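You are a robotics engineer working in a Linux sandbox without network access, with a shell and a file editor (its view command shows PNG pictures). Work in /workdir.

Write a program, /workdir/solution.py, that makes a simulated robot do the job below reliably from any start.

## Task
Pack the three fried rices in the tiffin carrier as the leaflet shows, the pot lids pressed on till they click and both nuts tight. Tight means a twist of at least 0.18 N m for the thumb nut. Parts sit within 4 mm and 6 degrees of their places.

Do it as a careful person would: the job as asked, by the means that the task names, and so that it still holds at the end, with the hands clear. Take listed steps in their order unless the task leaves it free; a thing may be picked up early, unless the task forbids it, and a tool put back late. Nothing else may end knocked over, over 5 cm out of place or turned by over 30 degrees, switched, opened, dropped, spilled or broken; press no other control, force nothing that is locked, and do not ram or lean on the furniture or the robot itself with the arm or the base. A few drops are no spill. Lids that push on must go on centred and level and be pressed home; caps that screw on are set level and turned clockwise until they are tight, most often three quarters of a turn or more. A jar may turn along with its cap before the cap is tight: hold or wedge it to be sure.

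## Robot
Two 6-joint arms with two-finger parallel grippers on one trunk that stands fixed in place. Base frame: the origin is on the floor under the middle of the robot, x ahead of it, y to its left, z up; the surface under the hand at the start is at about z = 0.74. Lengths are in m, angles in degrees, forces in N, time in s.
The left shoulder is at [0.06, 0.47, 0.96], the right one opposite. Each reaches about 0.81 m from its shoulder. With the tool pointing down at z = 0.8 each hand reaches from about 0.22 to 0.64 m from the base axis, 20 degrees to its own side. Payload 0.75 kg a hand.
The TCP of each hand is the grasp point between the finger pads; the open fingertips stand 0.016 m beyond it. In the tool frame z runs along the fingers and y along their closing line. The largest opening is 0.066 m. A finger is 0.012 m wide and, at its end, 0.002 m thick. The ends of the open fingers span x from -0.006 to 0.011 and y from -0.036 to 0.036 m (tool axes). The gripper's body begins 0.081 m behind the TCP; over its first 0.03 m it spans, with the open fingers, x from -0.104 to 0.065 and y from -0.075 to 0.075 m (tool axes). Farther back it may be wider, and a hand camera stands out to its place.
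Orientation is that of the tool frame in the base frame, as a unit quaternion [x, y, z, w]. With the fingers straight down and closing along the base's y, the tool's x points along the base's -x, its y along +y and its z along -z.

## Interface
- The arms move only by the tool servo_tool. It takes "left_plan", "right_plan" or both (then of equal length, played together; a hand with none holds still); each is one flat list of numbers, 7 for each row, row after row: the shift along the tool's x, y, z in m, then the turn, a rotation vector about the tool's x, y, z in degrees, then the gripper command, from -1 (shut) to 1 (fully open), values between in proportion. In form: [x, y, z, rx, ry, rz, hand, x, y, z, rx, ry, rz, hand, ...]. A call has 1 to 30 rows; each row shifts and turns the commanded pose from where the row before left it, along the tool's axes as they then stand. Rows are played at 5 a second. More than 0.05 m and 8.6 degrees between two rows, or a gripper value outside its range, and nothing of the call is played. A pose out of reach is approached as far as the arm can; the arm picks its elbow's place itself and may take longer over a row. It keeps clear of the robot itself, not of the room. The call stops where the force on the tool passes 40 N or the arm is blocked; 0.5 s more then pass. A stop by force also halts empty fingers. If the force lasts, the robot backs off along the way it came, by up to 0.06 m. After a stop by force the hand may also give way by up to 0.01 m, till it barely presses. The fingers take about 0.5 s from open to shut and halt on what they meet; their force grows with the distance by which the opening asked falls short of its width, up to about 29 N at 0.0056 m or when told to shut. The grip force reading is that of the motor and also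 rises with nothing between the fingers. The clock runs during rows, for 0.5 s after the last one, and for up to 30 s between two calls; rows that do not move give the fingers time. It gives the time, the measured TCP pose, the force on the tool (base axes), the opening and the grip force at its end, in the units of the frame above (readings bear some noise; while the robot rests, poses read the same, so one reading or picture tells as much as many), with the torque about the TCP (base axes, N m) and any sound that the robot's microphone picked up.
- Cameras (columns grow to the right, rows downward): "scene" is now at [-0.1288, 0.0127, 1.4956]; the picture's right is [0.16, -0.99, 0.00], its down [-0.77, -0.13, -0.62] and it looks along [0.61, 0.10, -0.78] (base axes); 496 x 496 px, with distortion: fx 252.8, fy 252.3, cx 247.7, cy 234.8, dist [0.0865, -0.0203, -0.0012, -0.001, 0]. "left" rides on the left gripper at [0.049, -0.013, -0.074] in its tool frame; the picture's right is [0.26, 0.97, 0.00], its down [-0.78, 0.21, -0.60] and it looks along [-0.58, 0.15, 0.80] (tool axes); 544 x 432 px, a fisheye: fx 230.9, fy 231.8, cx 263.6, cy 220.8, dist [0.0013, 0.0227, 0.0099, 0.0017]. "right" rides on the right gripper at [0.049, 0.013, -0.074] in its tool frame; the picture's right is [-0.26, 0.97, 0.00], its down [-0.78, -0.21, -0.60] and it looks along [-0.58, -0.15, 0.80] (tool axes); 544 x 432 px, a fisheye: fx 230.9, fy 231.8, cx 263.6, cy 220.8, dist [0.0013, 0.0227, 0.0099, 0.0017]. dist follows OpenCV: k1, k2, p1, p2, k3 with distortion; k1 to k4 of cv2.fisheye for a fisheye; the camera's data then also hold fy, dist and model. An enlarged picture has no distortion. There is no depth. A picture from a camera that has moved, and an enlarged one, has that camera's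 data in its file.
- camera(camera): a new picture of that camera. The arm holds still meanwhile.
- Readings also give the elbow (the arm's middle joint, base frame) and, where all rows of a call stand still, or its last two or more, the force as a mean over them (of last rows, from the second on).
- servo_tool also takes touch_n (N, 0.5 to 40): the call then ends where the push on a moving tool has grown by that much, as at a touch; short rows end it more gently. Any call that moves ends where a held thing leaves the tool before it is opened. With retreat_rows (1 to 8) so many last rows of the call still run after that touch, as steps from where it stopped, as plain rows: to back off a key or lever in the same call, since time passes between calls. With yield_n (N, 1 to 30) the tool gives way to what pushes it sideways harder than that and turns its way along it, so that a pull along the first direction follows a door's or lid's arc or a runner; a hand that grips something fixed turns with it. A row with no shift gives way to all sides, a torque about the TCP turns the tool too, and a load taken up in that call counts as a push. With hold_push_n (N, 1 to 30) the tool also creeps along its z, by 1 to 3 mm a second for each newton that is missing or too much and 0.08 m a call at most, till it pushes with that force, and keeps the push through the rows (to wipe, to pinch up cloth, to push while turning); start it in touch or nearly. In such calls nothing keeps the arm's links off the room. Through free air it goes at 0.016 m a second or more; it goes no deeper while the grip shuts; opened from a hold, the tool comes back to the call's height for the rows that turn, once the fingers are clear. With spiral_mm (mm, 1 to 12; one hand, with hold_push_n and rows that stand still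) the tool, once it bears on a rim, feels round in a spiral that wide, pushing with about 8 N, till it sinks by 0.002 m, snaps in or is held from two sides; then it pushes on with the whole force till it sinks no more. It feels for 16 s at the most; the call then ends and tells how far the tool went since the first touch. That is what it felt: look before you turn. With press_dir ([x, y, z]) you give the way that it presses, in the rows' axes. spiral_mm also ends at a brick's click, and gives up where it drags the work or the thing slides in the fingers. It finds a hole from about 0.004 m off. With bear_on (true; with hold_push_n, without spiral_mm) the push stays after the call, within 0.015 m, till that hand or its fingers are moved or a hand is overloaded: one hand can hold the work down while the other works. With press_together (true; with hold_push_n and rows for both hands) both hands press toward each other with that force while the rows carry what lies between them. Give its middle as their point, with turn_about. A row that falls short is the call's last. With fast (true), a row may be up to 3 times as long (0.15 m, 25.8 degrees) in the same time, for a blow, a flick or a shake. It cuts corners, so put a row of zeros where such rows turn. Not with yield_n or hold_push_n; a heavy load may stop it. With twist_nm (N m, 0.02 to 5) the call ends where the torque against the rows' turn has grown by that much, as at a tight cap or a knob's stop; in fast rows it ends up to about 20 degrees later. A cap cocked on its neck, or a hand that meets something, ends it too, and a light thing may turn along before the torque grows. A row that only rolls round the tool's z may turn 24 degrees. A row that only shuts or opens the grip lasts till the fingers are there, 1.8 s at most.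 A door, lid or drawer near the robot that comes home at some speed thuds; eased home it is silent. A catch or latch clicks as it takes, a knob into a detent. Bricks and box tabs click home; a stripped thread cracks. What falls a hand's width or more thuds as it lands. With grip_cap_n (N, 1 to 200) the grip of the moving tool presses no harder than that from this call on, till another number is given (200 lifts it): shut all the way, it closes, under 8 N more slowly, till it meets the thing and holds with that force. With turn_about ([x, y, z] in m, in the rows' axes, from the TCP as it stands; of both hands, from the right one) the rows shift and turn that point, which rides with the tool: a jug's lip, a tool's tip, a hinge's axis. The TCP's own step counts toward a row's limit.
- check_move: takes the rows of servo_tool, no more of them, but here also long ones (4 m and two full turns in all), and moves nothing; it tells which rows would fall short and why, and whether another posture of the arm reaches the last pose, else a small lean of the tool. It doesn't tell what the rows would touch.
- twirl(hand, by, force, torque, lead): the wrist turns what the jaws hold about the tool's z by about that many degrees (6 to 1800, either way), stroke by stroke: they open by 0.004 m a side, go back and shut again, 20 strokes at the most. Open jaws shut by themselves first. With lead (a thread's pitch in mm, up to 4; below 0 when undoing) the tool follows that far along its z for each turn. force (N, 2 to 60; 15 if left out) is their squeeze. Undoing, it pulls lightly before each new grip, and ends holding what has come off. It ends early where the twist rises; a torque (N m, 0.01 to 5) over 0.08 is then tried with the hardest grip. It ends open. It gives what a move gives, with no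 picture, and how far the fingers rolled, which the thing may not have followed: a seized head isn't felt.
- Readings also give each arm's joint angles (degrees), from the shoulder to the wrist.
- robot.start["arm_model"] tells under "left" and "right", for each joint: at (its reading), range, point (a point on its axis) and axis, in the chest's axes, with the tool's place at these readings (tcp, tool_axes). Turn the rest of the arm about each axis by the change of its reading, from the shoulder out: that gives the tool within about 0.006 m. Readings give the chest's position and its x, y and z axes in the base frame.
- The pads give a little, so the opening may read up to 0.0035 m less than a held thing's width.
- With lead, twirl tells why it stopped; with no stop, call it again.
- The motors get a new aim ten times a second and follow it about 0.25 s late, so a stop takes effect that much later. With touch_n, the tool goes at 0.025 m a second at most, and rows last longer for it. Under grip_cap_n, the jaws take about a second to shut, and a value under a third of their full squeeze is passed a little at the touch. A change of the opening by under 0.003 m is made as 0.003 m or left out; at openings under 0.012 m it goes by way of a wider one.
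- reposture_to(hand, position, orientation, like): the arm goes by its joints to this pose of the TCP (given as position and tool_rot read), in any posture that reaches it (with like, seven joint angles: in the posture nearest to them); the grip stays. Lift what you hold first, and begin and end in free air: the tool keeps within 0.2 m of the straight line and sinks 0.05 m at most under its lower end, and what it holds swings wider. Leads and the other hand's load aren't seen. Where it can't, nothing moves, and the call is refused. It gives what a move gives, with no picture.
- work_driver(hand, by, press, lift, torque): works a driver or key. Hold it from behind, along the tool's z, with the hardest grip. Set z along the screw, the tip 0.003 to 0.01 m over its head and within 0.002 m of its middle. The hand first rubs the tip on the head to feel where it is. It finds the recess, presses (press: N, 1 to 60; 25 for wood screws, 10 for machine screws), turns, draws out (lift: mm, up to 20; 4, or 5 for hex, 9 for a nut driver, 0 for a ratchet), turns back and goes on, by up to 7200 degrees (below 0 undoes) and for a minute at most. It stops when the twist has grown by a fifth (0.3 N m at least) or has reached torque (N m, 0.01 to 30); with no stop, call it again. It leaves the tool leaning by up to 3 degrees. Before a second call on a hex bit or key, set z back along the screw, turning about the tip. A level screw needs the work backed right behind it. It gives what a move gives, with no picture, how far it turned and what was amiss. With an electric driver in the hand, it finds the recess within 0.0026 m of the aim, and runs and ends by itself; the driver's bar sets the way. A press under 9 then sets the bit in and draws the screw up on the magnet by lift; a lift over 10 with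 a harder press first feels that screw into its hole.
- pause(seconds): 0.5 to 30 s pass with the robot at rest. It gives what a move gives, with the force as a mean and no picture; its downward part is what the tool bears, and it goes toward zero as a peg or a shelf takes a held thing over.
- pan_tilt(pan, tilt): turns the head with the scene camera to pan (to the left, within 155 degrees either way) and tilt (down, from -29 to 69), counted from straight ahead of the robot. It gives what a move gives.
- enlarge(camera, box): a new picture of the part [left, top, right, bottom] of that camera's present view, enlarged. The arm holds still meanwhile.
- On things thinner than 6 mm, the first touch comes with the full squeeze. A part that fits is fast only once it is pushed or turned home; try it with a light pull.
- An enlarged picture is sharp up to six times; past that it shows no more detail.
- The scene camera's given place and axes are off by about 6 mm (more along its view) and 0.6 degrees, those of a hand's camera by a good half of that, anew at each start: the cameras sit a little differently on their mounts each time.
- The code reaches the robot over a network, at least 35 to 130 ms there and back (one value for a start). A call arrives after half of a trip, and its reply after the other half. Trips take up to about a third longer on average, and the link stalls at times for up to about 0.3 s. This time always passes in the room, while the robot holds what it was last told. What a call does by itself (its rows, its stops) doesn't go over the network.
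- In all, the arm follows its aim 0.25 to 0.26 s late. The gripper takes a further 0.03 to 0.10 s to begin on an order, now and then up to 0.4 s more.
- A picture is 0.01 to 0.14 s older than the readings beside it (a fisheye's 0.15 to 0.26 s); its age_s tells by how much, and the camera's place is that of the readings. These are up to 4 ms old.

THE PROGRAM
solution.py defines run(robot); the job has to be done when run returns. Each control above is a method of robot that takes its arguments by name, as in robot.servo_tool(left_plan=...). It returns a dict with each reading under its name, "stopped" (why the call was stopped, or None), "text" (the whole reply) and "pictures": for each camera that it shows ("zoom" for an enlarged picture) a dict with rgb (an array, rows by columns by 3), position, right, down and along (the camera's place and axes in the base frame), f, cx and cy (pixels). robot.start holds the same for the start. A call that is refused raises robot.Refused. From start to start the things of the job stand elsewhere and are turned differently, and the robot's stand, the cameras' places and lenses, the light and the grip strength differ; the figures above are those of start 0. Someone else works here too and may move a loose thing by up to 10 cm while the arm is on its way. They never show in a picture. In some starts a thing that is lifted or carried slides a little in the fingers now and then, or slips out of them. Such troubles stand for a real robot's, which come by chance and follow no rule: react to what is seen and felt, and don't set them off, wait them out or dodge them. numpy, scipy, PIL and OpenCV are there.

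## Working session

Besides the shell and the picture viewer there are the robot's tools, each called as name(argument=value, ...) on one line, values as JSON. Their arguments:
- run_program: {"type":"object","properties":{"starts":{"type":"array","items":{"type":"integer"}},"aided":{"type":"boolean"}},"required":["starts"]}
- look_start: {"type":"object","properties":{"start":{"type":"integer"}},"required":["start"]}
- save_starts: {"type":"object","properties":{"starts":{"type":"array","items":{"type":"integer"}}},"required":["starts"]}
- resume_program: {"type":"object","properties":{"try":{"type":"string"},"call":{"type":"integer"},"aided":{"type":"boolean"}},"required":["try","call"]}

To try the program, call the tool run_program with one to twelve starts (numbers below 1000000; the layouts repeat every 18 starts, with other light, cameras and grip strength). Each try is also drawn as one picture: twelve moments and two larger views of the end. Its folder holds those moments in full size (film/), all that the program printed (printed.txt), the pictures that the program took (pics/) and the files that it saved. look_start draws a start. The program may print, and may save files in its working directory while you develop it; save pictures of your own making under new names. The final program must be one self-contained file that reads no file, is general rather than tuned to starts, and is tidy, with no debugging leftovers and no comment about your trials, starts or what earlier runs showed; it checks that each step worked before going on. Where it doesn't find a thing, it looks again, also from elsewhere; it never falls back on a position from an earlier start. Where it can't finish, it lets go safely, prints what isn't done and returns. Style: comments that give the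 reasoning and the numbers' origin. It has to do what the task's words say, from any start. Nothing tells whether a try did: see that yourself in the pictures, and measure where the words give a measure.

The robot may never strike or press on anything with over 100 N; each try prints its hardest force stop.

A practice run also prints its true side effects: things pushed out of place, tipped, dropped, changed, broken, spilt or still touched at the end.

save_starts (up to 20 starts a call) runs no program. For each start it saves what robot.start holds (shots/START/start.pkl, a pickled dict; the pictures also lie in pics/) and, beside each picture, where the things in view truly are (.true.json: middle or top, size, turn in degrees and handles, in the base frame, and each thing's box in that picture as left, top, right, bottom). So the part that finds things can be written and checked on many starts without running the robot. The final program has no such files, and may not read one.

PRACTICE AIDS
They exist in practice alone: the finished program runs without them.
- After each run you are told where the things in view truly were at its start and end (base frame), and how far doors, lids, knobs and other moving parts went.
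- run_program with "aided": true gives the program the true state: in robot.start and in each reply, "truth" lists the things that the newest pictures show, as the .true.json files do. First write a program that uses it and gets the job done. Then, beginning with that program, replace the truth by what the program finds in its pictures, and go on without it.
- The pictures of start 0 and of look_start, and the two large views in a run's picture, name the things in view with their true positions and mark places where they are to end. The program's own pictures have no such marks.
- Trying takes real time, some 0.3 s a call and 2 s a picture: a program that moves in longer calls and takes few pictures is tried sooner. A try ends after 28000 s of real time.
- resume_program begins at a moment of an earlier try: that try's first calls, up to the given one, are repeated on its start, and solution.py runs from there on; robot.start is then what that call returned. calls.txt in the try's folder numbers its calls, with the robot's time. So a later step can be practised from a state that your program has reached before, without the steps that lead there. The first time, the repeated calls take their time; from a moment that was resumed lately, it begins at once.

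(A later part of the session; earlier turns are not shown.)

```bash
cd /workdir; cat src/60_cell.py src/65_survey.py
```

```text
# ---------------------------------------------------------------- seeing and finding the way
CLEAR = 0.02            # the room that the hand keeps on its way


def tool_at(point, azimuth, lean=0.0, bank=0.0):
    """The tool pose with the fingertips at point. They lean forward, toward azimuth, about
    their closing line, and are banked about the forward line."""
    R = rot_z(azimuth) @ rot_x(bank) @ rot_y(np.pi - lean)
    return pose(point - R @ TIPS, R)


class Room:
    """Tells how far a hand, or a thing, would be from a set of things."""

    def __init__(self, things):
        self.things = [(t.shape, inv(t.T)) for t in things]
        clouds = [t.cloud for t in things]
        self.cloud = np.vstack(clouds)
        self.low, self.high = (np.array([f(c, 0) for c in clouds]) for f in (np.min, np.max))

    def points_gap(self, points, far):
        gap = far
        for k in np.flatnonzero(((self.low < points.max(0) + far) & (self.high > points.min(0) - far)).all(1)):
            near = points[((points > self.low[k] - gap) & (points < self.high[k] + gap)).all(1)]
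            if len(near):
                gap = min(gap, self.things[k][0].distance(apply(self.things[k][1], near)).min())
        return gap

    def gap(self, shape, T, far=CLEAR):
        points = apply(T, shape.cloud)
        gap = self.points_gap(points, far)
        near = self.cloud[((self.cloud > points.min(0) - gap) & (self.cloud < points.max(0) + gap)).all(1)]
        return min(gap, shape.distance(apply(inv(T), near)).min()) if len(near) else gap

    def arm_gap(self, arm, T):
        """For all but the fingers. Less 4 mm, as it is less well known where these parts are."""
        elbow, wrist = arm.links(arm.ik(T))[1][2:4]
        forearm = self.points_gap(np.linspace(wrist, elbow, 8), CLEAR + 0.04) - 0.04
        return min(forearm, self.gap(BODY, T, CLEAR + 4 * MM) - 4 * MM)


class Cell:
    """The robot and what it knows of the table."""

    def __init__(self, robot):
        self.robot = robot
        self.arms = [Arm(robot, "left"), Arm(robot, "right")]
        self.things = []        # all that has been found, the board too
        self.carrier = []       # the frame, then the parts that are packed in it
        self.board = self.head = None       # head is the head camera's view, once it is set
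        # Walls are kept clear of, but not looked for. Till the board is found, all the room
        # up to the tips of the rods counts as one; then comes the robot's own trunk.
        unknown, trunk = Shape(), Shape()
        unknown.box((150, 900), (-700, 800), (700, 945))
        trunk.box((-200, 180), (-300, 300), (500, 862))
        self.walls = [Thing("wall", pose(), unknown), Thing("wall", pose(), trunk)]
        for arm in self.arms:
            self.find_mount(arm, View(robot.start["pictures"][arm.name]))

    @staticmethod
    def find_mount(arm, view):
        """Where the hand camera truly sits in the tool frame, from the fingers in its picture."""
        given = inv(arm.fk(arm.q)) @ view.T
        hand, found = Thing("hand", pose(), fingers(round(arm.width))), []
        for start in [np.zeros(3), *(np.eye(3) * 5 * MM), *(np.eye(3) * -5 * MM)]:
            view.T = given
            freedom = Freedom([view], view.T[:3, 3], spread(5, 0.35))
            fit = Fit([view], [hand], [freedom])
            fit.move_to(np.linalg.solve(freedom.root, np.r_[start, 0, 0, 0]))
            fit.search(800).refine()
            found.append((fit.score - 0.003 * fit.x @ fit.x, view.T))
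        arm.mount = max(found, key=lambda f: f[0])[1]

    def set_board(self, board):
        """With the board come the table and the leaflet that stands behind it."""
        around = Shape()
        around.box((-400, 600), (-700, 900), (-100, -9))
        around.box((190, 300), (-270, 270), (-9, 350))
        self.board, self.walls[0] = board, Thing("wall", board.T, around)

    def standing(self):
        return [t for t in self.things if all(t is not arm.held for arm in self.arms)]

    def loose(self, kind=None, colour=None):
        return [t for t in self.things if t not in self.carrier and t is not self.board
                and kind in (None, t.kind) and colour in (None, t.colour)]

    def room(self, *without, beside=None):
        """All that stands, but for some things, and the hand of the arm beside with its load."""
        things = [t for t in self.standing() + self.walls if t not in without]
        if beside:
            things += [Thing("hand", beside.T, shape) for shape in (BODY, fingers(round(beside.width)))]
            things += [beside.held] if beside.held else []
        return Room(things)

    def close_up(self, camera, view, centre, radius):
        """An enlarged picture of a ball in the view, or None where it lies too far out."""
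        uv = view.project(np.array([centre]))[0]
        half = max(view.f[0] * radius / norm(centre - view.T[:3, 3]), 32)
        if not view.shows(uv[None], 10)[0] or (view.model == "fisheye" and norm(uv - view.centre) + 1.4 * half > 240):
            return None
        box = np.clip(np.r_[uv - half, uv + half], 0, [view.width, view.height] * 2).round().astype(int)
        return View(self.robot.enlarge(camera=camera, box=box.tolist())["pictures"]["zoom"], view.T)

    def look(self, arm, *targets, close=(), loose=(3, 2), helper=None, afar=()):
        """Take a picture with the hand camera, and fit to it what the hand holds, the
        hand itself and the targets, which may have moved by loose (mm, degrees).

        close and afar list balls (centre, radius) for the hand's and the head's camera to enlarge.
        With a helper, that arm's camera looks too. Returns the fit."""
        arms, held = [arm, helper] if helper else [arm], [arm.held] if arm.held else []
        hands, wide, views, moving = [], [], [], []
        for a in arms:
            doubt = a.doubt()
            own = [View(self.robot.camera(camera=a.name)["pictures"][a.name], a.T @ a.mount)]
            own += [v for v in (self.close_up(a.name, own[0], *ball) for ball in close) if v]
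            hands.append(Thing("hand", a.T, fingers(max(0, round(a.width)))))
            moving.append(Freedom(hands[-1:] + own + held * (a is arm), a.T[:3, 3], doubt))
            wide, views = wide + own[:1], views + own
        heads = [v for v in (self.close_up("scene", self.head, *ball) for ball in afar) if v]
        for view in heads:
            view.screens = [Thing("hand", arm.T, BODY)]
        views, everything = views + heads, self.standing() + held + hands
        groups = [[t] for t in self.loose() if t in self.standing()] + [self.carrier]
        sought = [g for g in groups if set(g) & set(targets)]

        def in_hand(scale):
            """The pads keep a thing centred and square to them, but it can swing about the closing line."""
            axes, swing = np.kron(np.eye(2), hands[0].T[:3, :3]), 1.5 if arm.held.kind in SMALL else 3
            sizes = scale * spread((1.5, 0.5, 1.5), (1.5, swing, 2))
            return Freedom(held, apply(hands[0].T, TIPS), axes @ np.diag(sizes ** 2) @ axes.T)

        def on_board(group, shift, turn):
            rise, tilt = (0.1, 0.01) if group is self.carrier else (0.5, 0.1) if group[0].level else (shift, 1.5 * turn)
            if group[0].kind in CUTLERY and tilt_of(group[0].T) < rad(20):      # it stands in a hole, with some play
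                shift, rise, tilt = shift / 3, shift / 4, turn / 2
            return Freedom(group, group[0].p, spread((shift, shift, rise), (tilt, tilt, turn)))

        def fit_held(grip, scale):
            arm.held.T = hands[0].T @ grip
            fit = Fit(views, held, [in_hand(scale)], everything).search(1000).refine()
            return fit, inv(hands[0].T) @ arm.held.T

        stages = [Fit([v], self.standing(), [m], everything).search().refine((3.0, 1.5)) for v, m in zip(wide, moving)]
        if held:
            # Starting from the pose in which it was taken keeps small errors from adding up.
            # Only where another pose fits clearly better has the thing slid in the fingers.
            usual, slid = fit_held(arm.anchor, 1), fit_held(arm.grip, 3)
            if slid[0].score > usual[0].score + 0.07:
                arm.anchor = slid[1]
                usual = fit_held(arm.anchor, 1)
            arm.held.T = hands[0].T @ usual[1]
            stages.append(usual[0])
        for group in sought:
            Fit(views, group, [on_board(group, *loose)], everything).search(1000).refine((3.0, 1.5))
        # At last all of it together, so that the errors of the map do not bend the hand's pose.
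        x, mapped = np.concatenate([s.x for s in stages]), {t: t.T for g in groups if g not in sought for t in g}
        for stage in stages[:len(arms)]:
            stage.move_to(0 * stage.x)
        if held:
            arm.held.T = hands[0].T @ arm.anchor
            stages[-1].freedoms[0].centre = apply(hands[0].T, TIPS)
        freedoms = [s.freedoms[0] for s in stages] + [on_board(g, *(loose if g in sought else (0.8, 0.5))) for g in groups]
        freedoms += [Freedom([v], v.T[:3, 3], spread(0.5, 0.04)) for v in heads]
        fit = Fit(views, self.standing() + held, freedoms, hands)
        fit.move_to(np.r_[x, np.zeros(len(fit.x) - len(x))])
        fit.refine((3.5, 2.3) * bool(helper) + (2.5,) * len(heads) + (1.5, 1.0, 0.7))
        for thing, T in mapped.items():
            thing.T = T
        if held:
            arm.grip = inv(hands[0].T) @ arm.held.T
        for a, hand, freedom in zip(arms, hands, moving):
            a.learn(hand.T, freedom.cov)
        return fit

    def sight(self, arm, thing, loose=(3, 2), least=0.35, **seeing):
        """Like look, but the thing has to show. If it does not, it is looked for farther round."""
        before = {t: t.T for t in self.standing()}
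        for doubt in (loose, (9, 6)):
            fit = self.look(arm, thing, loose=doubt, **seeing)
            if fit.share(self.carrier if thing in self.carrier else [thing]) >= least:
                return fit
            for t, T in before.items():
                t.T = T
        raise Trouble(f"the {thing} is not seen where it was", thing)

    @staticmethod
    def awkward(arm, T, rise, opening=0, room=None, slack=0):
        """The cost of working at tool pose T and up to rise over it. It is inf where the
        arm's range, or 2 mm of room, is missed by over slack (degrees, mm)."""
        poses = [raised(T, h) for h in np.linspace(0, rise, 2 + int(rise / 0.05))]
        cost = max(arm.strain(P, slack) for P in poses)
        if room and cost < np.inf:
            tips = min(room.gap(fingers(opening), P) for P in poses)
            rest = min(room.arm_gap(arm, P) for P in poses)
            cost += np.inf if min(tips, rest) < (2 - slack) * MM else 2 * (1 - min(2 * tips, rest) / CLEAR) ** 2
        return cost

    @staticmethod
    def arch(arm, start, goal, level, radius):
        """A way from start to goal: up to level, round the shoulder within radius, and down."""
        def drawn_in(T, radius):
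            wrist = T[:3, 3] - T[:3, 2] * HAND - arm.shoulder
            out = norm(wrist[:2]) - min(radius, np.sqrt(max(0.597 ** 2 - wrist[2] ** 2, 0)))
            return shifted(T, -max(out, 0) * unit(wrist * [1, 1, 0]))

        ups = [[drawn_in(P, 1) for P in [T] + blend(T, raised(T, level - T[2, 3]), 0.03)] for T in (start, goal)]
        A, B = (drawn_in(up[-1], radius) for up in ups)
        a, b = (T[:3, 3] - arm.shoulder for T in (A, B))
        a, b = (np.array([np.arctan2(v[1], v[0]), norm(v[:2])]) for v in (a, b))
        # Turning about the vertical keeps a load level. The joints tell which way round it goes.
        change, turn = arm.ik(B) - arm.ik(A), B[:3, :3] @ A[:3, :3].T
        spin = change[0] - change[5] + wrap(yaw_of(turn) - change[0] + change[5])
        rest = rotvec(rot_z(-spin) @ turn)
        n = int(max(norm((b - a) * [0.55, 1]) / 0.035, (abs(spin) + norm(rest)) / rad(7.5))) + 1
        across = []
        for s in np.arange(1, n + 1) / n:
            azimuth, out = a + s * (b - a)
            p = np.r_[(arm.shoulder + out * heading(azimuth))[:2], level]
            across.append(drawn_in(pose(p, rot_z(s * spin) @ rot(s * rest) @ A[:3, :3]), 1))
        path = [start]
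        for T in ups[0][1:] + [A] + across + ups[1][:0:-1] + [goal]:
            if np.abs(T - path[-1]).max() > 1e-5:
                path += blend(path[-1], T, 0.04, rad(8))
        return path[1:] or [goal]

    def other(self, arm):
        return self.arms[arm is self.arms[0]]

    def gaps(self, arm, opening):
        """A function that tells the room round this arm and its load at a tool pose."""
        room = self.room(beside=self.other(arm))
        shape = fingers(round(arm.width if arm.held else max(arm.width, opening)))

        def gap(T):
            load = room.gap(arm.held.shape, T @ arm.grip) if arm.held else CLEAR
            return min(load, room.gap(shape, T), room.arm_gap(arm, T))
        return gap

    def route(self, arm, goal, opening):
        """The lowest arch to goal that keeps clear of everything, or None. Where the
        way straight up is barred, it begins or ends with a short step aside."""
        gap = self.gaps(arm, opening)
        ends = [(T, gap(T)) for T in (arm.T, goal)]

        def clear(T):   # near its ends, the way need only be as clear as they are
            return gap(T) >= min(CLEAR, *(g + 0.15 * norm(T[:2, 3] - E[:2, 3]) for E, g in ends)) - 3 * MM

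        def passable(path):
            qs = np.array([arm.ik(T) for T in path])
            within = (qs[1:] > RANGE[0] - rad(6)).all() and (qs[1:] < RANGE[1] + rad(6)).all()
            return within and np.abs(np.diff(qs, axis=0)).max() < rad(35) and all(clear(T) for T in path[1::2] + path[::2])

        def by_way_of(A, B):
            first, last = (blend(*pair, 0.015) if pair[0] is not pair[1] else [] for pair in ((arm.T, A), (B, goal)))
            rises = np.arange(-int(abs(A[2, 3] - B[2, 3]) / 0.03), 10) * 0.03
            for rise, radius in sorted(product(rises, (0.6, 0.5, 0.4, 0.3)), key=lambda c: abs(c[0]) + (c[0] < 0) - 0.5 * c[1]):
                path = first + self.arch(arm, A, B, max(A[2, 3], B[2, 3]) + rise, radius) + last
                if passable([arm.T] + path):
                    return path
            return None

        def doors(T):
            steps = np.random.default_rng(0).normal([0, 0, 0.02, 0, 0, 0], [0.04, 0.04, 0.02, 0, 0, rad(12)], (60, 6))
            found = [D for D in (twisted(T, step) for step in steps) if passable([T] + blend(T, D, 0.012))]
            return [T] + sorted(found, key=lambda D: 2 * MM * min(arm.strain(raised(D, 0.04)), 5) - gap(D) - gap(raised(D, 0.05)))[:3]

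        path = by_way_of(arm.T, goal)
        for pair in () if path else list(product(doors(arm.T), doors(goal)))[:0:-1]:
            path = path or by_way_of(*pair)
        return path

    def travel(self, arm, goal, opening=None):
        """Go to goal. The other arm makes way first, unless it is at work."""
        if not self.other(arm).held and norm(goal[:2, 3] - arm.shoulder[:2]) > 0.25:
            self.park(self.other(arm))
        opening = arm.opening if opening is None else opening
        path = self.route(arm, goal, opening)
        if not path:
            raise Trouble(f"no clear way for the {arm.name} arm")
        arm.opening = opening
        arm.follow(path)

    def park(self, arm):
        """Beside the robot, where the hand is out of the other's way and of the head's view."""
        place = tool_at(np.array([0.25, 1.17 * arm.shoulder[1], 1.04]), 0.0)
        if norm(arm.T[:3, 3] - place[:3, 3]) > 0.04:
            self.travel(arm, place)
# ---------------------------------------------------------------- the map
TIERS = {"red": 4, "yellow": 50, "green": 96}      # from the bottom up, as in the leaflet, with their heights in mm
# The big things come first, since they hide the small ones.
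PARTS = ([("frame", None)] + [("tier", c) for c in TIERS] + [("lid", None), ("handle", None)] + [("stick", None)] * 2
         + [("paddle", None)] + [("pot", c) for c in TIERS] + [("cap", None)] * 3 + [("nut", None)] * 2)
RACK = {"stick": [(135, -255), (135, -305)], "paddle": [(133, -355)]}      # its holes, in the board's axes


class Survey(Cell):
    def __init__(self, robot):
        super().__init__(robot)
        self.missing = [Thing(kind, pose(), colour=colour) for kind, colour in PARTS]
        self.fresh = False      # whether the map was surveyed during the present step
        self.bound = None       # a thing on its way into the carrier, its seat, and how high over it it may hang

    @property
    def frame(self):
        return self.carrier[0]

    def panorama(self):
        """The head camera's view of all that the arms can reach, blended from enlarged pictures."""
        head, f = self.head, 1250.0     # about their own focal length: a pixel is 0.8 mm on the board
        corners = np.array([[x, y, z] for x, z in ((0.19, 0.74), (0.74, 0.74), (0.68, 0.94)) for y in (-0.43, 0.69)])
        uv, local = head.project(corners).clip(2, head.width - 3), apply(inv(head.T), corners)
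        origin, end = (extreme(local[:, :2] / local[:, 2:], 0) * f for extreme in (np.min, np.max))
        total = np.zeros((*(end - origin).astype(int)[::-1], 4), np.float32)
        for u, v in product(*(np.linspace(a, b, 2 + int((b - a) / 88)).astype(int).tolist() for a, b in zip(uv.min(0), uv.max(0) - 100))):
            tile = View(self.robot.enlarge(camera="scene", box=[u, v, u + 100, v + 100])["pictures"]["zoom"])
            # Each has its own exposure, so they fade into each other.
            weight = np.outer(*(np.bartlett(n + 2)[1:-1] for n in (tile.height, tile.width)))[..., None]
            layers = np.dstack([tile.rgb * weight, weight]).astype(np.float32)
            total += cv2.warpAffine(layers, np.c_[np.diag(f / tile.f), -origin - tile.centre * f / tile.f], total.shape[1::-1])
        cx, cy = PIXEL_ORIGIN - origin
        axes = dict(zip(("right", "down", "along", "position"), head.T[:3].T))
        return View(dict(rgb=cv2.convertScaleAbs(total[..., :3] / np.maximum(total[..., 3:], 1e-9)), f=f, cx=cx, cy=cy, **axes))

    def survey(self, unseen=None):
        """Bring the map up to date from the head camera. What that does not show, the hands look for."""
        for arm in self.arms:
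            self.park(arm)
        first = self.board is None
        if first:
            self.robot.pan_tilt(pan=0, tilt=50)
            self.head = View(self.robot.camera(camera="scene")["pictures"]["scene"])
        view = self.panorama()
        if first:
            board = find_board(view)
            if board is None:
                raise Trouble("the board is not seen")
            self.set_board(board)
            self.things.append(board)
        finder = Finder(view, self.board.T)
        self.check_map(finder, unseen)
        self.seek(finder)
        if not self.carrier:
            raise Trouble("the frame is not seen")
        if first:
            freedoms = [Freedom([t], t.p, spread((1, 1, 0), (0, 0, 1))) for t in self.things]
            Fit([view], self.things, freedoms + [Freedom([view], view.T[:3, 3], spread(3, 0.2))]).refine()
            self.head.T = view.T
            self.set_board(self.board)
        for arm in self.arms:
            self.calibrate(arm)
        self.seek_by_hand()
        self.fresh = True

    def others(self, thing):
        return [t for t in self.things + self.walls[:1] if t is not thing]

    def lose(self, thing):
        self.things.remove(thing)
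        self.missing.append(thing)
        self.missing.sort(key=lambda t: PARTS.index((t.kind, t.colour)))

    def check_map(self, finder, unseen):
        """Things that are gone from their places count as missing. Those that the head
        cannot see are left in the map, unless a hand has looked for them in vain."""
        if self.carrier:
            freedom = Freedom(self.carrier, self.frame.p, spread((10, 10, 0), (0, 0, 7)))
            if Fit([finder.view], self.carrier, [freedom], self.things).search(3000).refine().score < SURE:
                if len(self.carrier) > 1:
                    raise Trouble("the carrier is not seen")
                self.lose(self.carrier.pop())
        for thing in [t for t in self.loose() if t in self.standing()]:
            before, shown = thing.T, in_sight(finder.view.T[:3, 3], thing.cloud + 3 * MM * UP, self.others(thing)).mean()
            if thing is unseen or finder.settle(thing, self.others(thing), 2, 2) < 0.85 * SURE and shown > 0.6:
                self.lose(thing)
            thing.T = before

    def rests_in_holes(self, thing):
        """Where a thing can be apart from the board: in the rack, or at or over its seat."""
        near = np.array(list(product(np.arange(-6, 7, 3), repeat=2))) * MM
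        for hole in RACK.get(thing.kind, ()):
            yield np.eye(3), 0, np.array([hole]) * MM
        if self.bound and self.bound[0] is thing:
            seat = inv(self.board.T) @ self.frame.T @ self.bound[1]
            tilts = [rot(rad(7) * heading(a)) for a in rad([0, 90, 180, 270])]
            for R, rise in product([np.eye(3)] + tilts, np.arange(0, self.bound[2], 4 * MM)):
                yield R @ seat[:3, :3], seat[2, 3] + rise, seat[:2, 3] + near
            if thing.kind in SMALL:     # it may have dropped on what is packed already
                top = self.carrier[-1 if thing.kind == "pot" else -2]
                places = apply(inv(self.board.T), top.p)[:2] + np.array(list(product(np.arange(-50, 51, 3), repeat=2))) * MM
                yield np.eye(3), top.p[2] - BOARD_TOP + (26 if top.kind == "tier" else 10) * MM, places

    def seek(self, finder, camera=None):
        """Look for the missing things. With the view of a hand's camera, a small thing's
        likeliest place is enlarged, since the wide picture does not show how it lies."""
        for thing in list(self.missing):
            others = self.others(thing)
            for rests in (list(self.rests_in_holes(thing)), list(finder.rests(thing, others))):
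                sure = finder.find(thing, others, rests)
                zoom = camera and thing.kind in SMALL and sure > SURE / 2 and self.close_up(camera, finder.view, thing.middle, 0.04)
                if zoom:
                    sure = Finder(zoom, self.board.T, finder.view).find(thing, others, rests)
                if sure > SURE:
                    self.missing.remove(thing)
                    self.things.append(thing)
                    self.carrier += [thing] * (thing.kind == "frame")
                    break

    def calibrate(self, arm):
        """Two looks at the board from well above all that stands on it teach an arm where it truly is."""
        side, middle = np.sign(arm.shoulder[1]), self.board.p
        views = [([middle[0] - 0.03, middle[1] + side * 0.3, 0.985], 20, 0), ([middle[0] - 0.05, side * 0.17, 0.985], 45, 20)]
        for point, azimuth, lean in views if not arm.calibrated else ():
            self.travel(arm, tool_at(np.array(point), -side * rad(azimuth), rad(lean)))
            if self.look(arm).score < SURE:
                arm.forget(1)
                raise Trouble(f"the {arm.name} hand's camera does not show the board as expected")
        arm.calibrated = True

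    def seek_by_hand(self):
        """Look from close by at the places that the head cannot see, and then at the others."""
        spots = apply(self.board.T, [[x, y, 0.008] for x, y in product(*(np.arange(-h, h, 0.015) for h in BOARD_HALF + 0.04))])
        spots = spots[in_sight(np.array([*self.board.p[:2], 20]), spots, self.things + self.walls)]
        worth = np.where(in_sight(self.head.T[:3, 3], spots, self.things), 0.02, 1)
        for _ in range(8 if self.missing else 0):
            options, room = [], self.room()
            for arm, x, y, z, azimuth in product(self.arms, np.arange(0.3, 0.7, 0.07), np.arange(-0.55, 0.66, 0.08),
                                                 (0.87, 0.97), rad(np.arange(-120, 121, 40))):
                T = tool_at(np.array([x, y, z]), azimuth)
                if arm.strain(T) < 1.5 and min(room.gap(fingers(66), T), room.arm_gap(arm, T)) > 0.8 * CLEAR:
                    camera = T @ arm.mount
                    local = apply(inv(camera), spots)
                    seen = (norm(local, axis=1) < 0.33) & (unit(local)[:, 2] > 0.65)
                    seen[seen] = in_sight(camera[:3, 3], spots[seen], self.things + [Thing("hand", T, fingers(66))])
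                    options.append((worth[seen].sum(), arm, T, seen))
            _, arm, T, seen = max(options, key=lambda o: o[0])
            worth[seen] *= 0.2
            self.travel(arm, T, 66)
            view = self.look(arm).views[0]
            view.screens = [Thing("hand", arm.T, fingers(66))]
            self.seek(Finder(view, self.board.T), arm.name)
            if not self.missing:
                return
```

```bash
cd /workdir; cat src/70_handling.py
```

```text
# ---------------------------------------------------------------- taking and putting
# For each kind, in mm: its width between the fingers, how far they open to take it and the
# heights of the fingertips on it. Then how many turned poses of it are alike.
Hold = namedtuple("Hold", "width opening heights alike")
ROUND = 24
HOLDS = {"tier": Hold(3, 22, [31], 2), "pot": Hold(36, 52, [24], ROUND), "cap": Hold(41, 56, [2], ROUND),
         "lid": Hold(20.6, 40, [16], ROUND), "handle": Hold(16.5, 36, [29], 2), "nut": Hold(26, 36, [6], ROUND),
         "stick": Hold(6.5, 24, [115, 140, 162], ROUND), "paddle": Hold(4, 24, [95, 122], 2),
         "frame": Hold(4, 16, [4.5], 1)}
LEANS = (0, 10, -10, 20, -20, 28, -28, 35, -35, 45, -45, 55, -55)     # leaning, a hand reaches farther
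Plan = namedtuple("Plan", "cost arm grasp")


def grasps(kind, leans=LEANS):
    """Tool poses in a thing's own frame, each with a cost."""
    hold = HOLDS[kind]
    for lean, height in product(rad(leans), hold.heights):
        z = UP * (height + 4.5 * abs(np.sin(lean))) * MM      # a leaning fingertip's corner hangs lower
        cost = 2 * lean ** 2 + (lean < 0) * 0.2
        if kind in ("tier", "frame"):
            # A tier by its wall, about midway between the lugs; the frame by the front of its ring.
            sides, widest = ((0, np.pi), 30) if kind == "tier" else ((np.pi,), 60)
            for side, off, way in product(sides, rad(np.arange(-widest, widest + 1, 15)), BOTH):
                tool = tool_at(z + heading(side + off) * 58.5 * MM, side + off + way * np.pi / 2, lean)
                yield cost + 2 * off ** 2 * (kind == "tier"), tool
        else:
            for azimuth in np.arange(hold.alike) * 2 * np.pi / hold.alike + np.pi / 2:
                # The handle's grip is round, so the fingers may also stand aslant across it.
                for along, bank in product((0, -18, 18, -33, 33), rad([0, -14, 14])) if kind == "handle" else [(0, 0)]:
                    point = z + [0, along * MM, 0] + 8 * MM * (UP - rot_z(azimuth) @ rot_x(bank) @ UP)
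                    yield cost + (along / 28) ** 2 + 10 * bank ** 2, tool_at(point, azimuth, lean, bank)


def alike(thing, T):
    """The poses of a thing, turned about the vertical, that come to the same as T."""
    count = HOLDS[thing.kind].alike
    return [pose(T[:3, 3], rot_z(2 * np.pi * k / count) @ T[:3, :3]) for k in range(count)]


def hover(thing, start, grasp):
    """How far over a grasp the fingertips are well clear of the thing."""
    if thing.kind in CUTLERY:
        return 0.055            # enough to lift it out of the 45 mm high rack
    top = apply(start, thing.shape.cloud)[:, 2].max() if thing.kind != "frame" else start[2, 3] + 15 * MM
    return top + 16 * MM - apply(start @ grasp, TIPS)[2]


class Handling(Survey):
    used = ()       # the tool poses of the present step's grasps

    def staleness(self, T):
        """A thing that still lies where it was grasped before was not got that way, so other ways are preferred."""
        return 1.5 * sum(norm((U - T) * [0.02, 0.02, 0.02, 1]) < 0.018 for U in self.used)

    def plan(self, thing, start, goal, approach, choices=None, arms=None):
        """The best Plan to bring a thing from start to goal, coming down by approach, or None."""
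        hold = HOLDS[thing.kind]
        floor = [t for t in self.things if t.kind == "board"] + self.walls[:1]
        near, low, known = self.room(thing, *floor), Room(floor), {}

        def cost_at(arm, T, rise, opening, careful=False):
            key = (arm.name, round(rise, 4), opening, careful, (T.round(5) + 0.0).tobytes())
            if key not in known:
                known[key] = self.awkward(arm, T, rise, opening, careful and near)
                if careful and (low.gap(fingers(opening), T) < -MM or low.arm_gap(arm, T) < 4 * MM):
                    known[key] = np.inf
            return known[key]

        options = []
        for (cost, grasp), arm in product(choices or grasps(thing.kind), arms or self.arms):
            pick = (arm, start @ grasp, hover(thing, start, grasp), hold.opening)
            cost += 12 * pick[1][2, 1] ** 2     # fingers that close aslant would shove the thing
            first = cost + cost_at(*pick) if cost < 5 else np.inf
            for turned in alike(thing, goal) if first < np.inf else ():
                put = (arm, turned @ grasp, approach, round(hold.width) + 9)
                options.append((first + cost_at(*put), cost, pick, put, grasp))
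        best = Plan(np.inf, None, None)
        for least, cost, pick, put, grasp in sorted(options, key=lambda o: o[0]):
            if least >= best.cost:
                break
            cost += cost_at(*pick, True) + self.staleness(pick[1])
            if cost < best.cost and cost + cost_at(*put, True) < best.cost:
                best = Plan(cost + cost_at(*put, True), pick[0], grasp)
        return best if best.arm else None

    def grab(self, arm, thing, grasp, side=UP):
        """Come from one side and shut the fingers on a thing, where it proves to be."""
        hold, over = HOLDS[thing.kind], hover(thing, thing.T, grasp)
        close = [(thing.middle, 0.035)] if thing.kind == "nut" else []
        self.used += (thing.T @ grasp,)
        self.travel(arm, shifted(thing.T @ grasp, side * over), hold.opening)
        self.check_round(self.sight(arm, thing, close=close, loose=(4, 4)))
        arm.settle(shifted(thing.T @ grasp, side * (over - 8 * MM)), 2 * MM)
        self.sight(arm, thing, close=close, loose=(1.5, 2))
        arm.settle(shifted(thing.T @ grasp, side * (over - 8 * MM)), 1.5 * MM)
        arm.settle(thing.T @ grasp, 1.2 * MM, step=0.01, height=0.45)
        if thing.kind == "frame":       # its ring is only 3.4 mm high, so the fingertips go right down on the plate
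            arm.line(raised(thing.T @ grasp, -2 * MM), free=False)
        arm.set_fingers(0)
        if not self.grips(arm, thing):
            raise Trouble(f"the {thing} is not between the fingers")

    @staticmethod
    def grips(arm, thing):
        width = HOLDS[thing.kind].width
        return abs(arm.width - width) < min(5, width - 1)

    def check_round(self, fit):
        """Someone else works here too. If a thing nearby is gone from its place, it may now be in the way."""
        for thing in () if self.fresh else self.loose():
            if fit.seen.get(thing, 0) > 50 and fit.support[thing] < 0.22:
                raise Trouble(f"the {thing} seems to have been moved")

    def take(self, arm, thing, grasp, side=UP):
        self.grab(arm, thing, grasp, side)
        # As the fingers shut, they bring the place they pinch into their middle.
        grip = inv(arm.T) @ thing.T
        arm.held, arm.grip = thing, shifted(grip, [0, -apply(grip @ grasp, TIPS)[1], 0])
        arm.anchor = arm.grip
        arm.line(shifted(arm.T, side * (0.055 if thing.kind in CUTLERY else 0.03)), 0.01)
        self.look(arm)

    def best_turn(self, arm, goal, rise):
        """The cost of putting what the hand holds at goal, coming down by rise, and goal turned as
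        suits best. This is chosen only now, as the thing may have swung in the fingers."""
        room, opening = self.room(self.board, self.walls[0]), round(HOLDS[arm.held.kind].width) + 9
        costs = [(self.awkward(arm, T @ inv(arm.grip), rise, opening, room, slack=3), T) for T in alike(arm.held, goal)]
        return min(costs, key=lambda c: c[0])

    def carry(self, arm, goal, rise):
        """Bring what the hand holds to rise over goal. Returns goal with its best turn."""
        cost, goal = self.best_turn(arm, goal, rise)
        if cost == np.inf:
            raise Trouble(f"the {arm.held} is held so that it cannot be put in its place")
        self.travel(arm, raised(goal, rise) @ inv(arm.grip))
        return goal

    def let_go(self, arm):
        thing, arm.held = arm.held, None
        arm.set_fingers(max(HOLDS[thing.kind].width + 9, 15))
        arm.line(raised(arm.T, hover(thing, thing.T, inv(arm.grip))))

    def put_down(self, arm, goal):
        """Set what the hand holds on the board."""
        thing, goal = arm.held, self.carry(arm, goal, 0.025)
        self.look(arm)
        arm.settle(raised(goal, 0.012) @ inv(arm.grip), 2 * MM)
        arm.line(raised(goal, -0.004) @ inv(arm.grip), 0.005, free=False)
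        thing.T, thing.level = goal, tilt_of(goal) < rad(1)
        self.let_go(arm)
        if thing.level:
            self.sight(arm, thing)
        else:
            self.lose(thing)    # it topples over, one way or the other

    def watch(self, arm, point, bearings, heights):
        """Bring the camera of this arm to where it sees a point from close by. The bearings (from straight
        ahead, toward the arm's own side) and heights are in degrees. Returns the arm, or None if there is no such place."""
        room, options, side = self.room(beside=self.other(arm)), [], np.sign(arm.shoulder[1])
        for bearing, height, distance in product(rad(bearings), rad(heights), (0.14, 0.18, 0.23, 0.28)):
            eye = point + distance * unit(heading(side * bearing) + np.tan(height) * UP)
            for azimuth, lean in product(rad(range(-150, 0, 15)), rad([0, 12, 25, 35, 45, 55])):
                R = tool_at(eye, side * azimuth, lean)[:3, :3]
                T = pose(eye - R @ arm.mount[:3, 3], R)
                sight = apply(inv(T), point)
                off_axis = np.arccos(unit(sight - arm.mount[:3, 3]) @ arm.mount[:3, 2])
                if off_axis < rad(36) and not fingers(66).hides(np.array([sight]), arm.mount[:3, 3], -9 * MM)[0]:
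                    options.append((10 * distance + abs(bearing - rad(bearings[2])) + height + off_axis ** 2 + arm.strain(T), T))
        clear = (T for _, T in sorted(options, key=lambda o: o[0]) if self.awkward(arm, T, 0.03, 66, room, slack=-10) < np.inf)
        for _, T in zip(range(8), clear):
            if self.route(arm, T, 66):
                self.travel(arm, T, 66)
                return arm
        return None

    # ---- room on the board
    def clearance(self, clouds):
        """A function that tells, seen from above, how far points are from the outlines of some clouds of points."""
        cell, back = 2 * MM, inv(self.board.T)

        def cells(points):
            return np.rint((apply(back, points)[..., :2] + 0.6) / cell).astype(np.int32).clip(0, 599)

        free = np.ones((600, 600), np.uint8)
        for cloud in clouds:
            cv2.fillConvexPoly(free, cv2.convexHull(cells(cloud)), 0)
        distance = cv2.distanceTransform(free, cv2.DIST_L2, 5) * cell
        return lambda points: distance[tuple(np.moveaxis(cells(points), -1, 0)[::-1])]

    def spots(self, thing, price, keep_free):
        """Free places for a thing on the board, or on the table to its left. The best
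        come first, and no two of them are alike."""
        rack = self.board.cloud[self.board.shape.cloud[:, 2] > 0]
        clearance = self.clearance([t.cloud for t in self.standing() if t not in (thing, self.board)] + [rack, *keep_free])
        places = np.array([[x, y, -9 * (y > 410)] for x in range(-150, 151, 10) for y in range(-390, 501, 10)]) * MM
        inside, found = (BOARD_HALF - np.abs(places[:, :2])), []
        for yaw in [0] if HOLDS[thing.kind].alike == ROUND else rad(np.arange(0, 180, 30)):
            outline = np.vstack([thing.shape.cloud, [0, 0, 0]]) @ rot_z(yaw).T
            # It may stand out over the board's edge so long as its middle is well within.
            size = outline.max(0)[:2]
            allowed = apply(self.board.T, places[(inside > 0.35 * size + 15 * MM).all(1) | (-inside[:, 1] > size[1] + 10 * MM)])
            gaps = clearance(allowed[:, None] + outline).min(1)
            found += [(price(p) + 2 * (1 - min(gap / 0.035, 1)) ** 2 + (p[2] < BOARD_TOP - MM), pose(p, rot_z(yaw)))
                      for p, gap in zip(allowed, gaps) if gap > 6 * MM]
        given = []
        for _, T in sorted(found, key=lambda f: f[0]):
            if all(norm(twist_to(T, U) * [1, 1, 1, 0, 0, 0.05]) > 0.025 for U in given):
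                given.append(T)
                yield T

    def stretch(self, *points, arms=None):
        """A quick guess at the cost of working at all these points with one arm."""
        return min(sum(max(norm(p[:2] - arm.shoulder[:2]) / 0.1 - 5.3, 0) ** 2 for p in points) for arm in arms or self.arms)

    def find_spot(self, thing, then, arms=None, keep_free=()):
        """A Plan and a free spot to set a thing down flat, or None. From there one of
        arms is to take it on; then gives the Plan for that."""
        def price(p):
            return self.stretch(thing.p, p) + 2 * self.stretch(p, arms=arms) + norm(p - thing.p)

        found = []
        if self.plan(thing, thing.T, thing.T, 0):
            for _, spot in zip(range(50), self.spots(thing, price, keep_free)):
                first = self.plan(thing, thing.T, spot, 0.025)
                second = first and then(spot)
                if second:
                    found.append((first.cost + second.cost, first, spot))
                    if min(f[0] for f in found) < 1.5 * len(found):
                        break
        return min(found, key=lambda f: f[0])[1:] if found else None

    def set_aside(self, thing, plan, spot):
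        self.take(plan.arm, thing, plan.grasp)
        self.put_down(plan.arm, spot)

    def put_back(self, arm):
        """Set what the hand holds on the nearest free spot where it can be taken again. A nut is set as
        nearly upright as the hand can lean before its camera, or the mount behind, meets the board."""
        thing, rest = arm.held, pose()
        lean = np.arctan2(-arm.grip[0, 2], -arm.grip[2, 2])
        if thing.kind == "nut" and not rad(-33) < lean < rad(43):
            R = rot_y(np.pi - np.clip(lean, rad(-33), rad(43))) @ arm.grip[:3, :3]
            rest = pose(-UP * (thing.shape.cloud @ R[2]).min(), R)
        for _, spot in zip(range(40), self.spots(thing, lambda p: self.stretch(p, arms=[arm]) + 3 * norm(p - thing.p), [])):
            if self.best_turn(arm, spot @ rest, 0.025)[0] < 3 and self.plan(thing, spot, spot, 0):
                return self.put_down(arm, spot @ rest)
        raise Trouble(f"no room to set the {thing} down")

    def turn_up(self, nut):
        """Bring a nut that lies on its side or head nearer to upright. It may lie in a
        tight spot, so its rim is pinched from any direction, coming in along the fingers."""
        opening, floor = HOLDS["nut"].opening, [self.board, self.walls[0]]
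        near, low, options = self.room(nut, *floor), Room(floor), []
        for turn, lean, skew, depth in product(rad(range(0, 360, 10)), rad(range(-180, 180, 8)), rad(range(-24, 25, 12)), (4, 1)):
            grasp = tool_at(UP * 9.75 * MM, turn, lean, skew) @ at(0, 0, depth)     # the tips go past the rim's middle by depth
            T = nut.T @ grasp
            cost = abs(lean) + 3 * T[2, 1] ** 2 + 15 * skew ** 2 + 1 / depth + self.staleness(T)
            options += [(cost + arm.strain(T, 5), arm, grasp) for arm in self.arms if T[2, 2] < -0.55]
        best = Plan(np.inf, None, None)
        for cost, arm, grasp in sorted(options, key=lambda o: o[0]):
            if cost >= best.cost:
                break
            way = [nut.T @ grasp @ at(0, 0, -back) for back in (0, 18, 36)]
            graze = max(-low.gap(fingers(opening), way[0]) / MM, 0)     # an open fingertip may ride a little on the table
            if graze < 3.5 and all(arm.strain(T, 5) < np.inf and low.arm_gap(arm, T) > 2 * MM for T in way):
                gap = min(min(near.gap(fingers(opening), T), near.arm_gap(arm, T)) for T in way)
                cost += graze + 3 * (1 - gap / CLEAR) ** 2 if gap > 2 * MM else np.inf
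                best = min(best, Plan(cost, arm, grasp), key=lambda plan: plan.cost)
        if not best.arm:
            raise Trouble("the nut lies where no hand can get at it")
        self.take(best.arm, nut, best.grasp, -(nut.T @ best.grasp)[:3, 2])
        self.put_back(best.arm)
```

```bash
cd /workdir; sed -n 1,250p src/80_job.py
```

```text
# ---------------------------------------------------------------- the job
NUT_SEAT = 174.8                                   # on the handle's bar
NUT_OPEN, NUT_LIGHT = 34, 22.5                     # openings that clear a nut, and that hold it with about 15 N


class Job(Handling):
    snaps = 0       # how many had been heard when the last pot went in

    # ---- bringing the frame within reach of both hands
    def in_the_way(self, goal):
        """What the frame would touch on its straight way to goal, and the ground that it covers."""
        swept = np.vstack([self.frame.cloud, apply(goal, self.frame.shape.cloud)])
        clearance = self.clearance([swept])
        return [t for t in self.loose() if clearance(t.cloud).min() < (9 if t.kind == "lid" else 13) * MM], swept

    def nut_strain(self, T):
        """How hard it is for each hand to stand upright over the rod on its side."""
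        return sum(self.awkward(arm, tool_at(apply(T, [0, side * ROD * MM, 0.18]), -side * np.pi / 2), 0.03)
                   for arm, side in zip(self.arms, (1, -1)))

    def bring_frame_near(self):
        nearest = self.board.p[0] - 0.1       # there the frame still stands wholly on the board
        goals = [at(x, y, BOARD_TOP / MM) for x in range(390, 445, 10) for y in range(-20, 45, 10) if x * MM > nearest]
        goals.sort(key=lambda T: self.nut_strain(T) + 8 * norm(T[:2, 3] - [0.39, 0])
                   + sum(1.5 if t.kind == "lid" else 0.5 for t in self.in_the_way(T)[0]))
        if any(norm(twist_to(self.frame.T, goal) * [1, 1, 0, 0, 0, 0.1]) < 8 * MM for goal in goals[:10]):
            return
        for goal in goals[:10]:
            moves = self.plan_clearing(goal)
            if moves is not None:
                for move in moves:
                    self.set_aside(*move)
                return self.drag(goal)
        raise Trouble("no room for the frame within reach")

    def plan_clearing(self, goal):
        """The moves that make way for the frame and leave everything where a hand can
        still get at it, or None. They are only thought through here."""
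        things, swept = self.in_the_way(goal)
        swept = np.vstack([swept + 6 * MM * heading(a) for a in range(6)])
        real, moves = {t: t.T for t in self.things}, []
        try:
            for thing in sorted(self.loose(), key=lambda t: ["handle", "lid", t.kind].index(t.kind)):
                later = partial(self.pick_later, goal, thing)
                if thing in things or norm(thing.p - goal[:3, 3]) < 0.25 and thing.kind not in CUTLERY and not later(thing.T):
                    found = self.find_spot(thing, later, keep_free=[swept])
                    if not found:
                        return None
                    moves.append((thing, *found))
                    thing.T = found[1]
            return moves
        finally:
            for thing, T in real.items():
                thing.T = T

    def pick_later(self, goal, thing, start):
        """The Plan to lift a thing from start when the full carrier will stand at goal."""
        real = self.things
        self.things = [t for t in real if t is not self.frame] + [Thing("frame", goal)]
        self.things += [Thing("tier", goal @ at(0, 0, z)) for z in TIERS.values()]
        plan, self.things = self.plan(thing, start, start, 0.03), real
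        return plan

    def drag(self, goal):
        """Pinch the frame's ring and pull it over the board. The ring is taken where
        the pull passes through the frame's middle of weight, so that it does not swing round."""
        frame = self.frame
        way, weight = unit(goal[:3, 3] - frame.p), np.array([0.015, 0, 0])
        own = Room([Thing("frame", pose())])
        choices = [(cost + 4 * (1 - way @ frame.T[:3, :3] @ unit((apply(G, TIPS) - weight) * [1, 1, 0])) * 4, G)
                   for cost, G in grasps("frame")
                   if min(own.gap(BODY, raised(G, h)) for h in (0, 0.03)) > 9 * MM and own.gap(fingers(16), raised(G, 0.012)) > 6 * MM]
        plan = self.plan(frame, frame.T, goal, 0.03, choices)
        if not plan:
            raise Trouble("the frame cannot be reached")
        arm = plan.arm
        self.grab(arm, frame, plan.grasp)
        for _ in range(8):
            rest = twist_to(frame.T, goal)
            if norm(rest[:2]) < 4 * MM and abs(rest[5]) < rad(4):
                break
            before, share = arm.T, min(1, 0.045 / norm(rest[:2]))
            target = twisted(arm.T, rest * [share, share, 0, 0, 0, 0.7], frame.p)
            target[2, 3] = (frame.T @ plan.grasp)[2, 3]
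            arm.line(target, 0.006, free=False, force=2.5 * unit(rest[:3] * [1, 1, 0]))
            frame.T = shifted(frame.T, (apply(arm.T, TIPS) - apply(before, TIPS)) * [1, 1, 0])
            self.sight(arm, frame, loose=(6, 5))
            if arm.width < 2:
                raise Trouble("the frame slipped out of the fingers")
        arm.set_fingers(HOLDS["frame"].opening)
        arm.line(raised(arm.T, 0.03))
        self.look(arm, frame)
        if self.nut_strain(frame.T) == np.inf:
            raise Trouble("the frame is not within reach")

    # ---- fitting a part
    def part(self, kind, colour=None, cost=lambda thing: 0):
        """The thing of this kind that a former try was busy with, else the one that suits best."""
        found = self.loose(kind, colour)
        if not found:
            raise Trouble(f"the {Thing(kind, None, colour=colour)} is not found")
        return self.bound[0] if self.bound and self.bound[0] in found else min(found, key=cost)

    def sits(self, thing, seat, rise=0):
        """Whether the map shows a thing at its seat, or up to rise (mm) over it: well within the 4 mm and
        6 degrees allowed. A nut so near its seat can only be on the rod, so there twice as much will do."""
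        off, slack = inv(self.frame.T @ seat) @ thing.T, 2 if thing.kind == "nut" else 1
        return norm(off[:3, 3] - UP * np.clip(off[2, 3], 0, rise * MM)) < slack * 3.5 * MM and tilt_of(off) < slack * rad(4)

    def fetch(self, thing, seat, approach, choices=None, arms=None):
        """Take a thing so that it can be brought to its seat (in the frame's axes), by way of
        the board if no single grasp will do. Returns the arm that holds it."""
        def onward(start):
            return self.plan(thing, start, self.frame.T @ seat, approach, choices, arms)

        def within_reach(start):
            return self.plan(thing, start, start, 0, arms=arms)

        self.bound = (thing, seat, approach)
        for _ in range(3):
            if thing.kind == "nut" and tilt_of(thing.T) > rad(25):
                self.turn_up(thing)
                if thing in self.missing:
                    self.survey()
                if thing in self.missing:
                    raise Trouble("the nut is not found again")
        for _ in range(3):
            # A small thing that lies askew is set down flat first, so that the fingers can take it squarely.
            askew = tilt_of(thing.T) > rad(6) and thing.kind in SMALL
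            plan = None if askew else onward(thing.T)
            if plan or thing.kind in CUTLERY:
                break
            found = self.find_spot(thing, onward, arms)
            if not found and (askew or not within_reach(thing.T)):
                found = self.find_spot(thing, within_reach, arms)
            if not found:
                break
            self.set_aside(thing, *found)
        if not plan:
            raise Trouble(f"no way to bring the {thing} to its place")
        self.take(plan.arm, thing, plan.grasp)
        return plan.arm

    def bring(self, arm, seat, approach):
        """Carry what the hand holds over its seat. Returns the seat turned as suits the hand."""
        return inv(self.frame.T) @ self.carry(arm, self.frame.T @ seat, approach)

    def insert(self, arm, seat, gates, points, **seeing):
        """Lower what the hand holds toward its seat, past gates: the heights (mm) over the seat
        at which its points could catch on something. Each pass is checked in a picture."""
        thing, tried = arm.held, []

        def tool(height, aside=np.zeros(3), turn=0):
            return shifted(self.frame.T @ seat @ pose(R=rot_z(turn)), UP * height * MM + aside) @ inv(arm.grip)

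        def height():
            return (apply(inv(self.frame.T @ seat) @ thing.T, points) - points)[:, 2].max() / MM

        def feel(depth, size):
            """Bearing lightly on the rim, it is led round, and turned to and fro if it has two holes."""
            a = np.linspace(0, 1, 21)
            swing = rad(0.9) * size * np.sin(7 * np.pi * a) * (len(points) > 1)
            heights = np.interp(a, (0, 0.3), (min(height(), depth + 8), depth))
            return [tool(h, size * (0.4 + 1.8 * s) * MM * heading(4 * np.pi * s), turn) for h, s, turn in zip(heights, a, swing)] + [tool(depth)]

        for _ in range(24):
            if self.sight(arm, self.frame, loose=(2, 1.5), **seeing).support[thing] < 0.3:
                raise Trouble(f"the {thing} is not seen in the hand")
            ahead = [g for g in gates if height() > g - min(3.5, g / 2)]
            if not ahead:
                return
            gate, held_points = max(ahead), apply(arm.grip, points)
            tries, resting, depth = tried.count(gate), height() < gate + 2.5, max(gate - 7, -2)
            if tries == 6:
                break
            if resting and tries % 2 == 0:
                arm.line(raised(arm.T, 9 * MM), 0.005)
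                continue
            if not resting:
                far = arm.miss(tool(gate + 7), held_points) > 4 * MM
                arm.settle(tool(gate + 7), 0.9 * MM, held_points)
                if far:
                    continue
            tried.append(gate)
            if len(points) == 1:
                arm.line(tool(depth), 0.004, free=False)
            if height() > depth + 4:
                arm.follow(feel(depth, 1 + 0.15 * tries), free=False)
        raise Trouble(f"the {thing} does not go in")

    def lower(self, arm, seat, beyond):
        """Go the rest of the way, till the seat bears the thing. Returns False if it hangs
        on the way, which shows in how far the soft arm stays behind."""
        goal = self.frame.T @ seat @ inv(arm.grip)
        for T in blend(arm.T, raised(goal, 0.01), 0.025) if arm.T[2, 3] > goal[2, 3] + 0.02 else ():
            if arm.line(T, 0.008, free=False) or arm.T[2, 3] > T[2, 3] + 8 * MM:
                return False
        arm.line(raised(goal, -beyond), 0.005, free=False)
        return arm.T[2, 3] < goal[2, 3] + 5 * MM

    def seat_it(self, arm, seat, gates, points=((0, 0, 0),), beyond=4 * MM, short=0, **seeing):
        """Put what the hand holds in its seat, or short (mm) of it, and let go."""
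        for _ in range(3):
            self.insert(arm, seat, gates, np.array(points) * MM, **seeing)
            if self.lower(arm, raised(seat, short * MM), beyond):
                return self.let_go(arm)
            arm.line(raised(arm.T, 8 * MM), 0.005)
        raise Trouble(f"the {arm.held} hangs on its way down")

    def check_seated(self, arm, thing, seat, **seeing):
        """A part that was let go must show level at its seat. A tier that hangs on a rod gets up to 0.4."""
        thing.T, thing.level = self.frame.T @ seat, True
        fit = self.look(arm, thing, loose=(1.5, 2), **seeing)
        if fit.support[thing] < (0.5 if thing.kind == "tier" else SURE) or not self.sits(thing, seat):
            raise Trouble(f"the {thing} is not seen in its place", thing)

    def packed(self, thing, seat):
        """From now on it counts as a piece of the carrier. Only a pot has some play there, in its well."""
        off = (inv(self.frame.T @ seat) @ thing.T)[:3, 3] * [1, 1, 0] * (thing.kind in ("pot", "cap"))
        thing.T = self.frame.T @ seat @ pose(off)
        self.carrier.append(thing)

    def pack(self, thing, z, gates, points=((0, 0, 0),), approach=None):
        seat, approach = at(0, 0, z), (approach or gates[0] + 14) * MM
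        if not self.sits(thing, seat):
            arm = self.fetch(thing, seat, approach)
            seat = self.bring(arm, seat, approach)
            # From the hand, one of two holes is mostly hidden. The head sees both.
            afar = [(apply(self.frame.T, UP * 0.13), 0.14)] * (len(points) > 1)
            self.seat_it(arm, seat, gates, points, afar=afar)
            self.check_seated(arm, thing, seat, afar=afar)
        self.packed(thing, seat)

    def pack_tier(self, colour):
        # Its lugs, 40 mm up, have to pass the rods' tips and then their shoulders.
        z = TIERS[colour]
        self.pack(self.part("tier", colour), z, [188 - 40 - z, 171 - 40 - z], [(0, k * ROD, 40) for k in BOTH])

    def pack_pot(self, colour):
        self.pack(self.part("pot", colour), TIERS[colour] + 6, [22], approach=50)
        self.snaps = sum(arm.snaps for arm in self.arms)

    def pack_lid(self):
        self.pack(self.part("lid"), 140.5, [5.5], approach=20)

    def pack_handle(self):
        self.pack(self.part("handle"), 171, [17], [(0, k * ROD, 0) for k in BOTH])

    def pack_cap(self):
        pot = self.carrier[-1]
```

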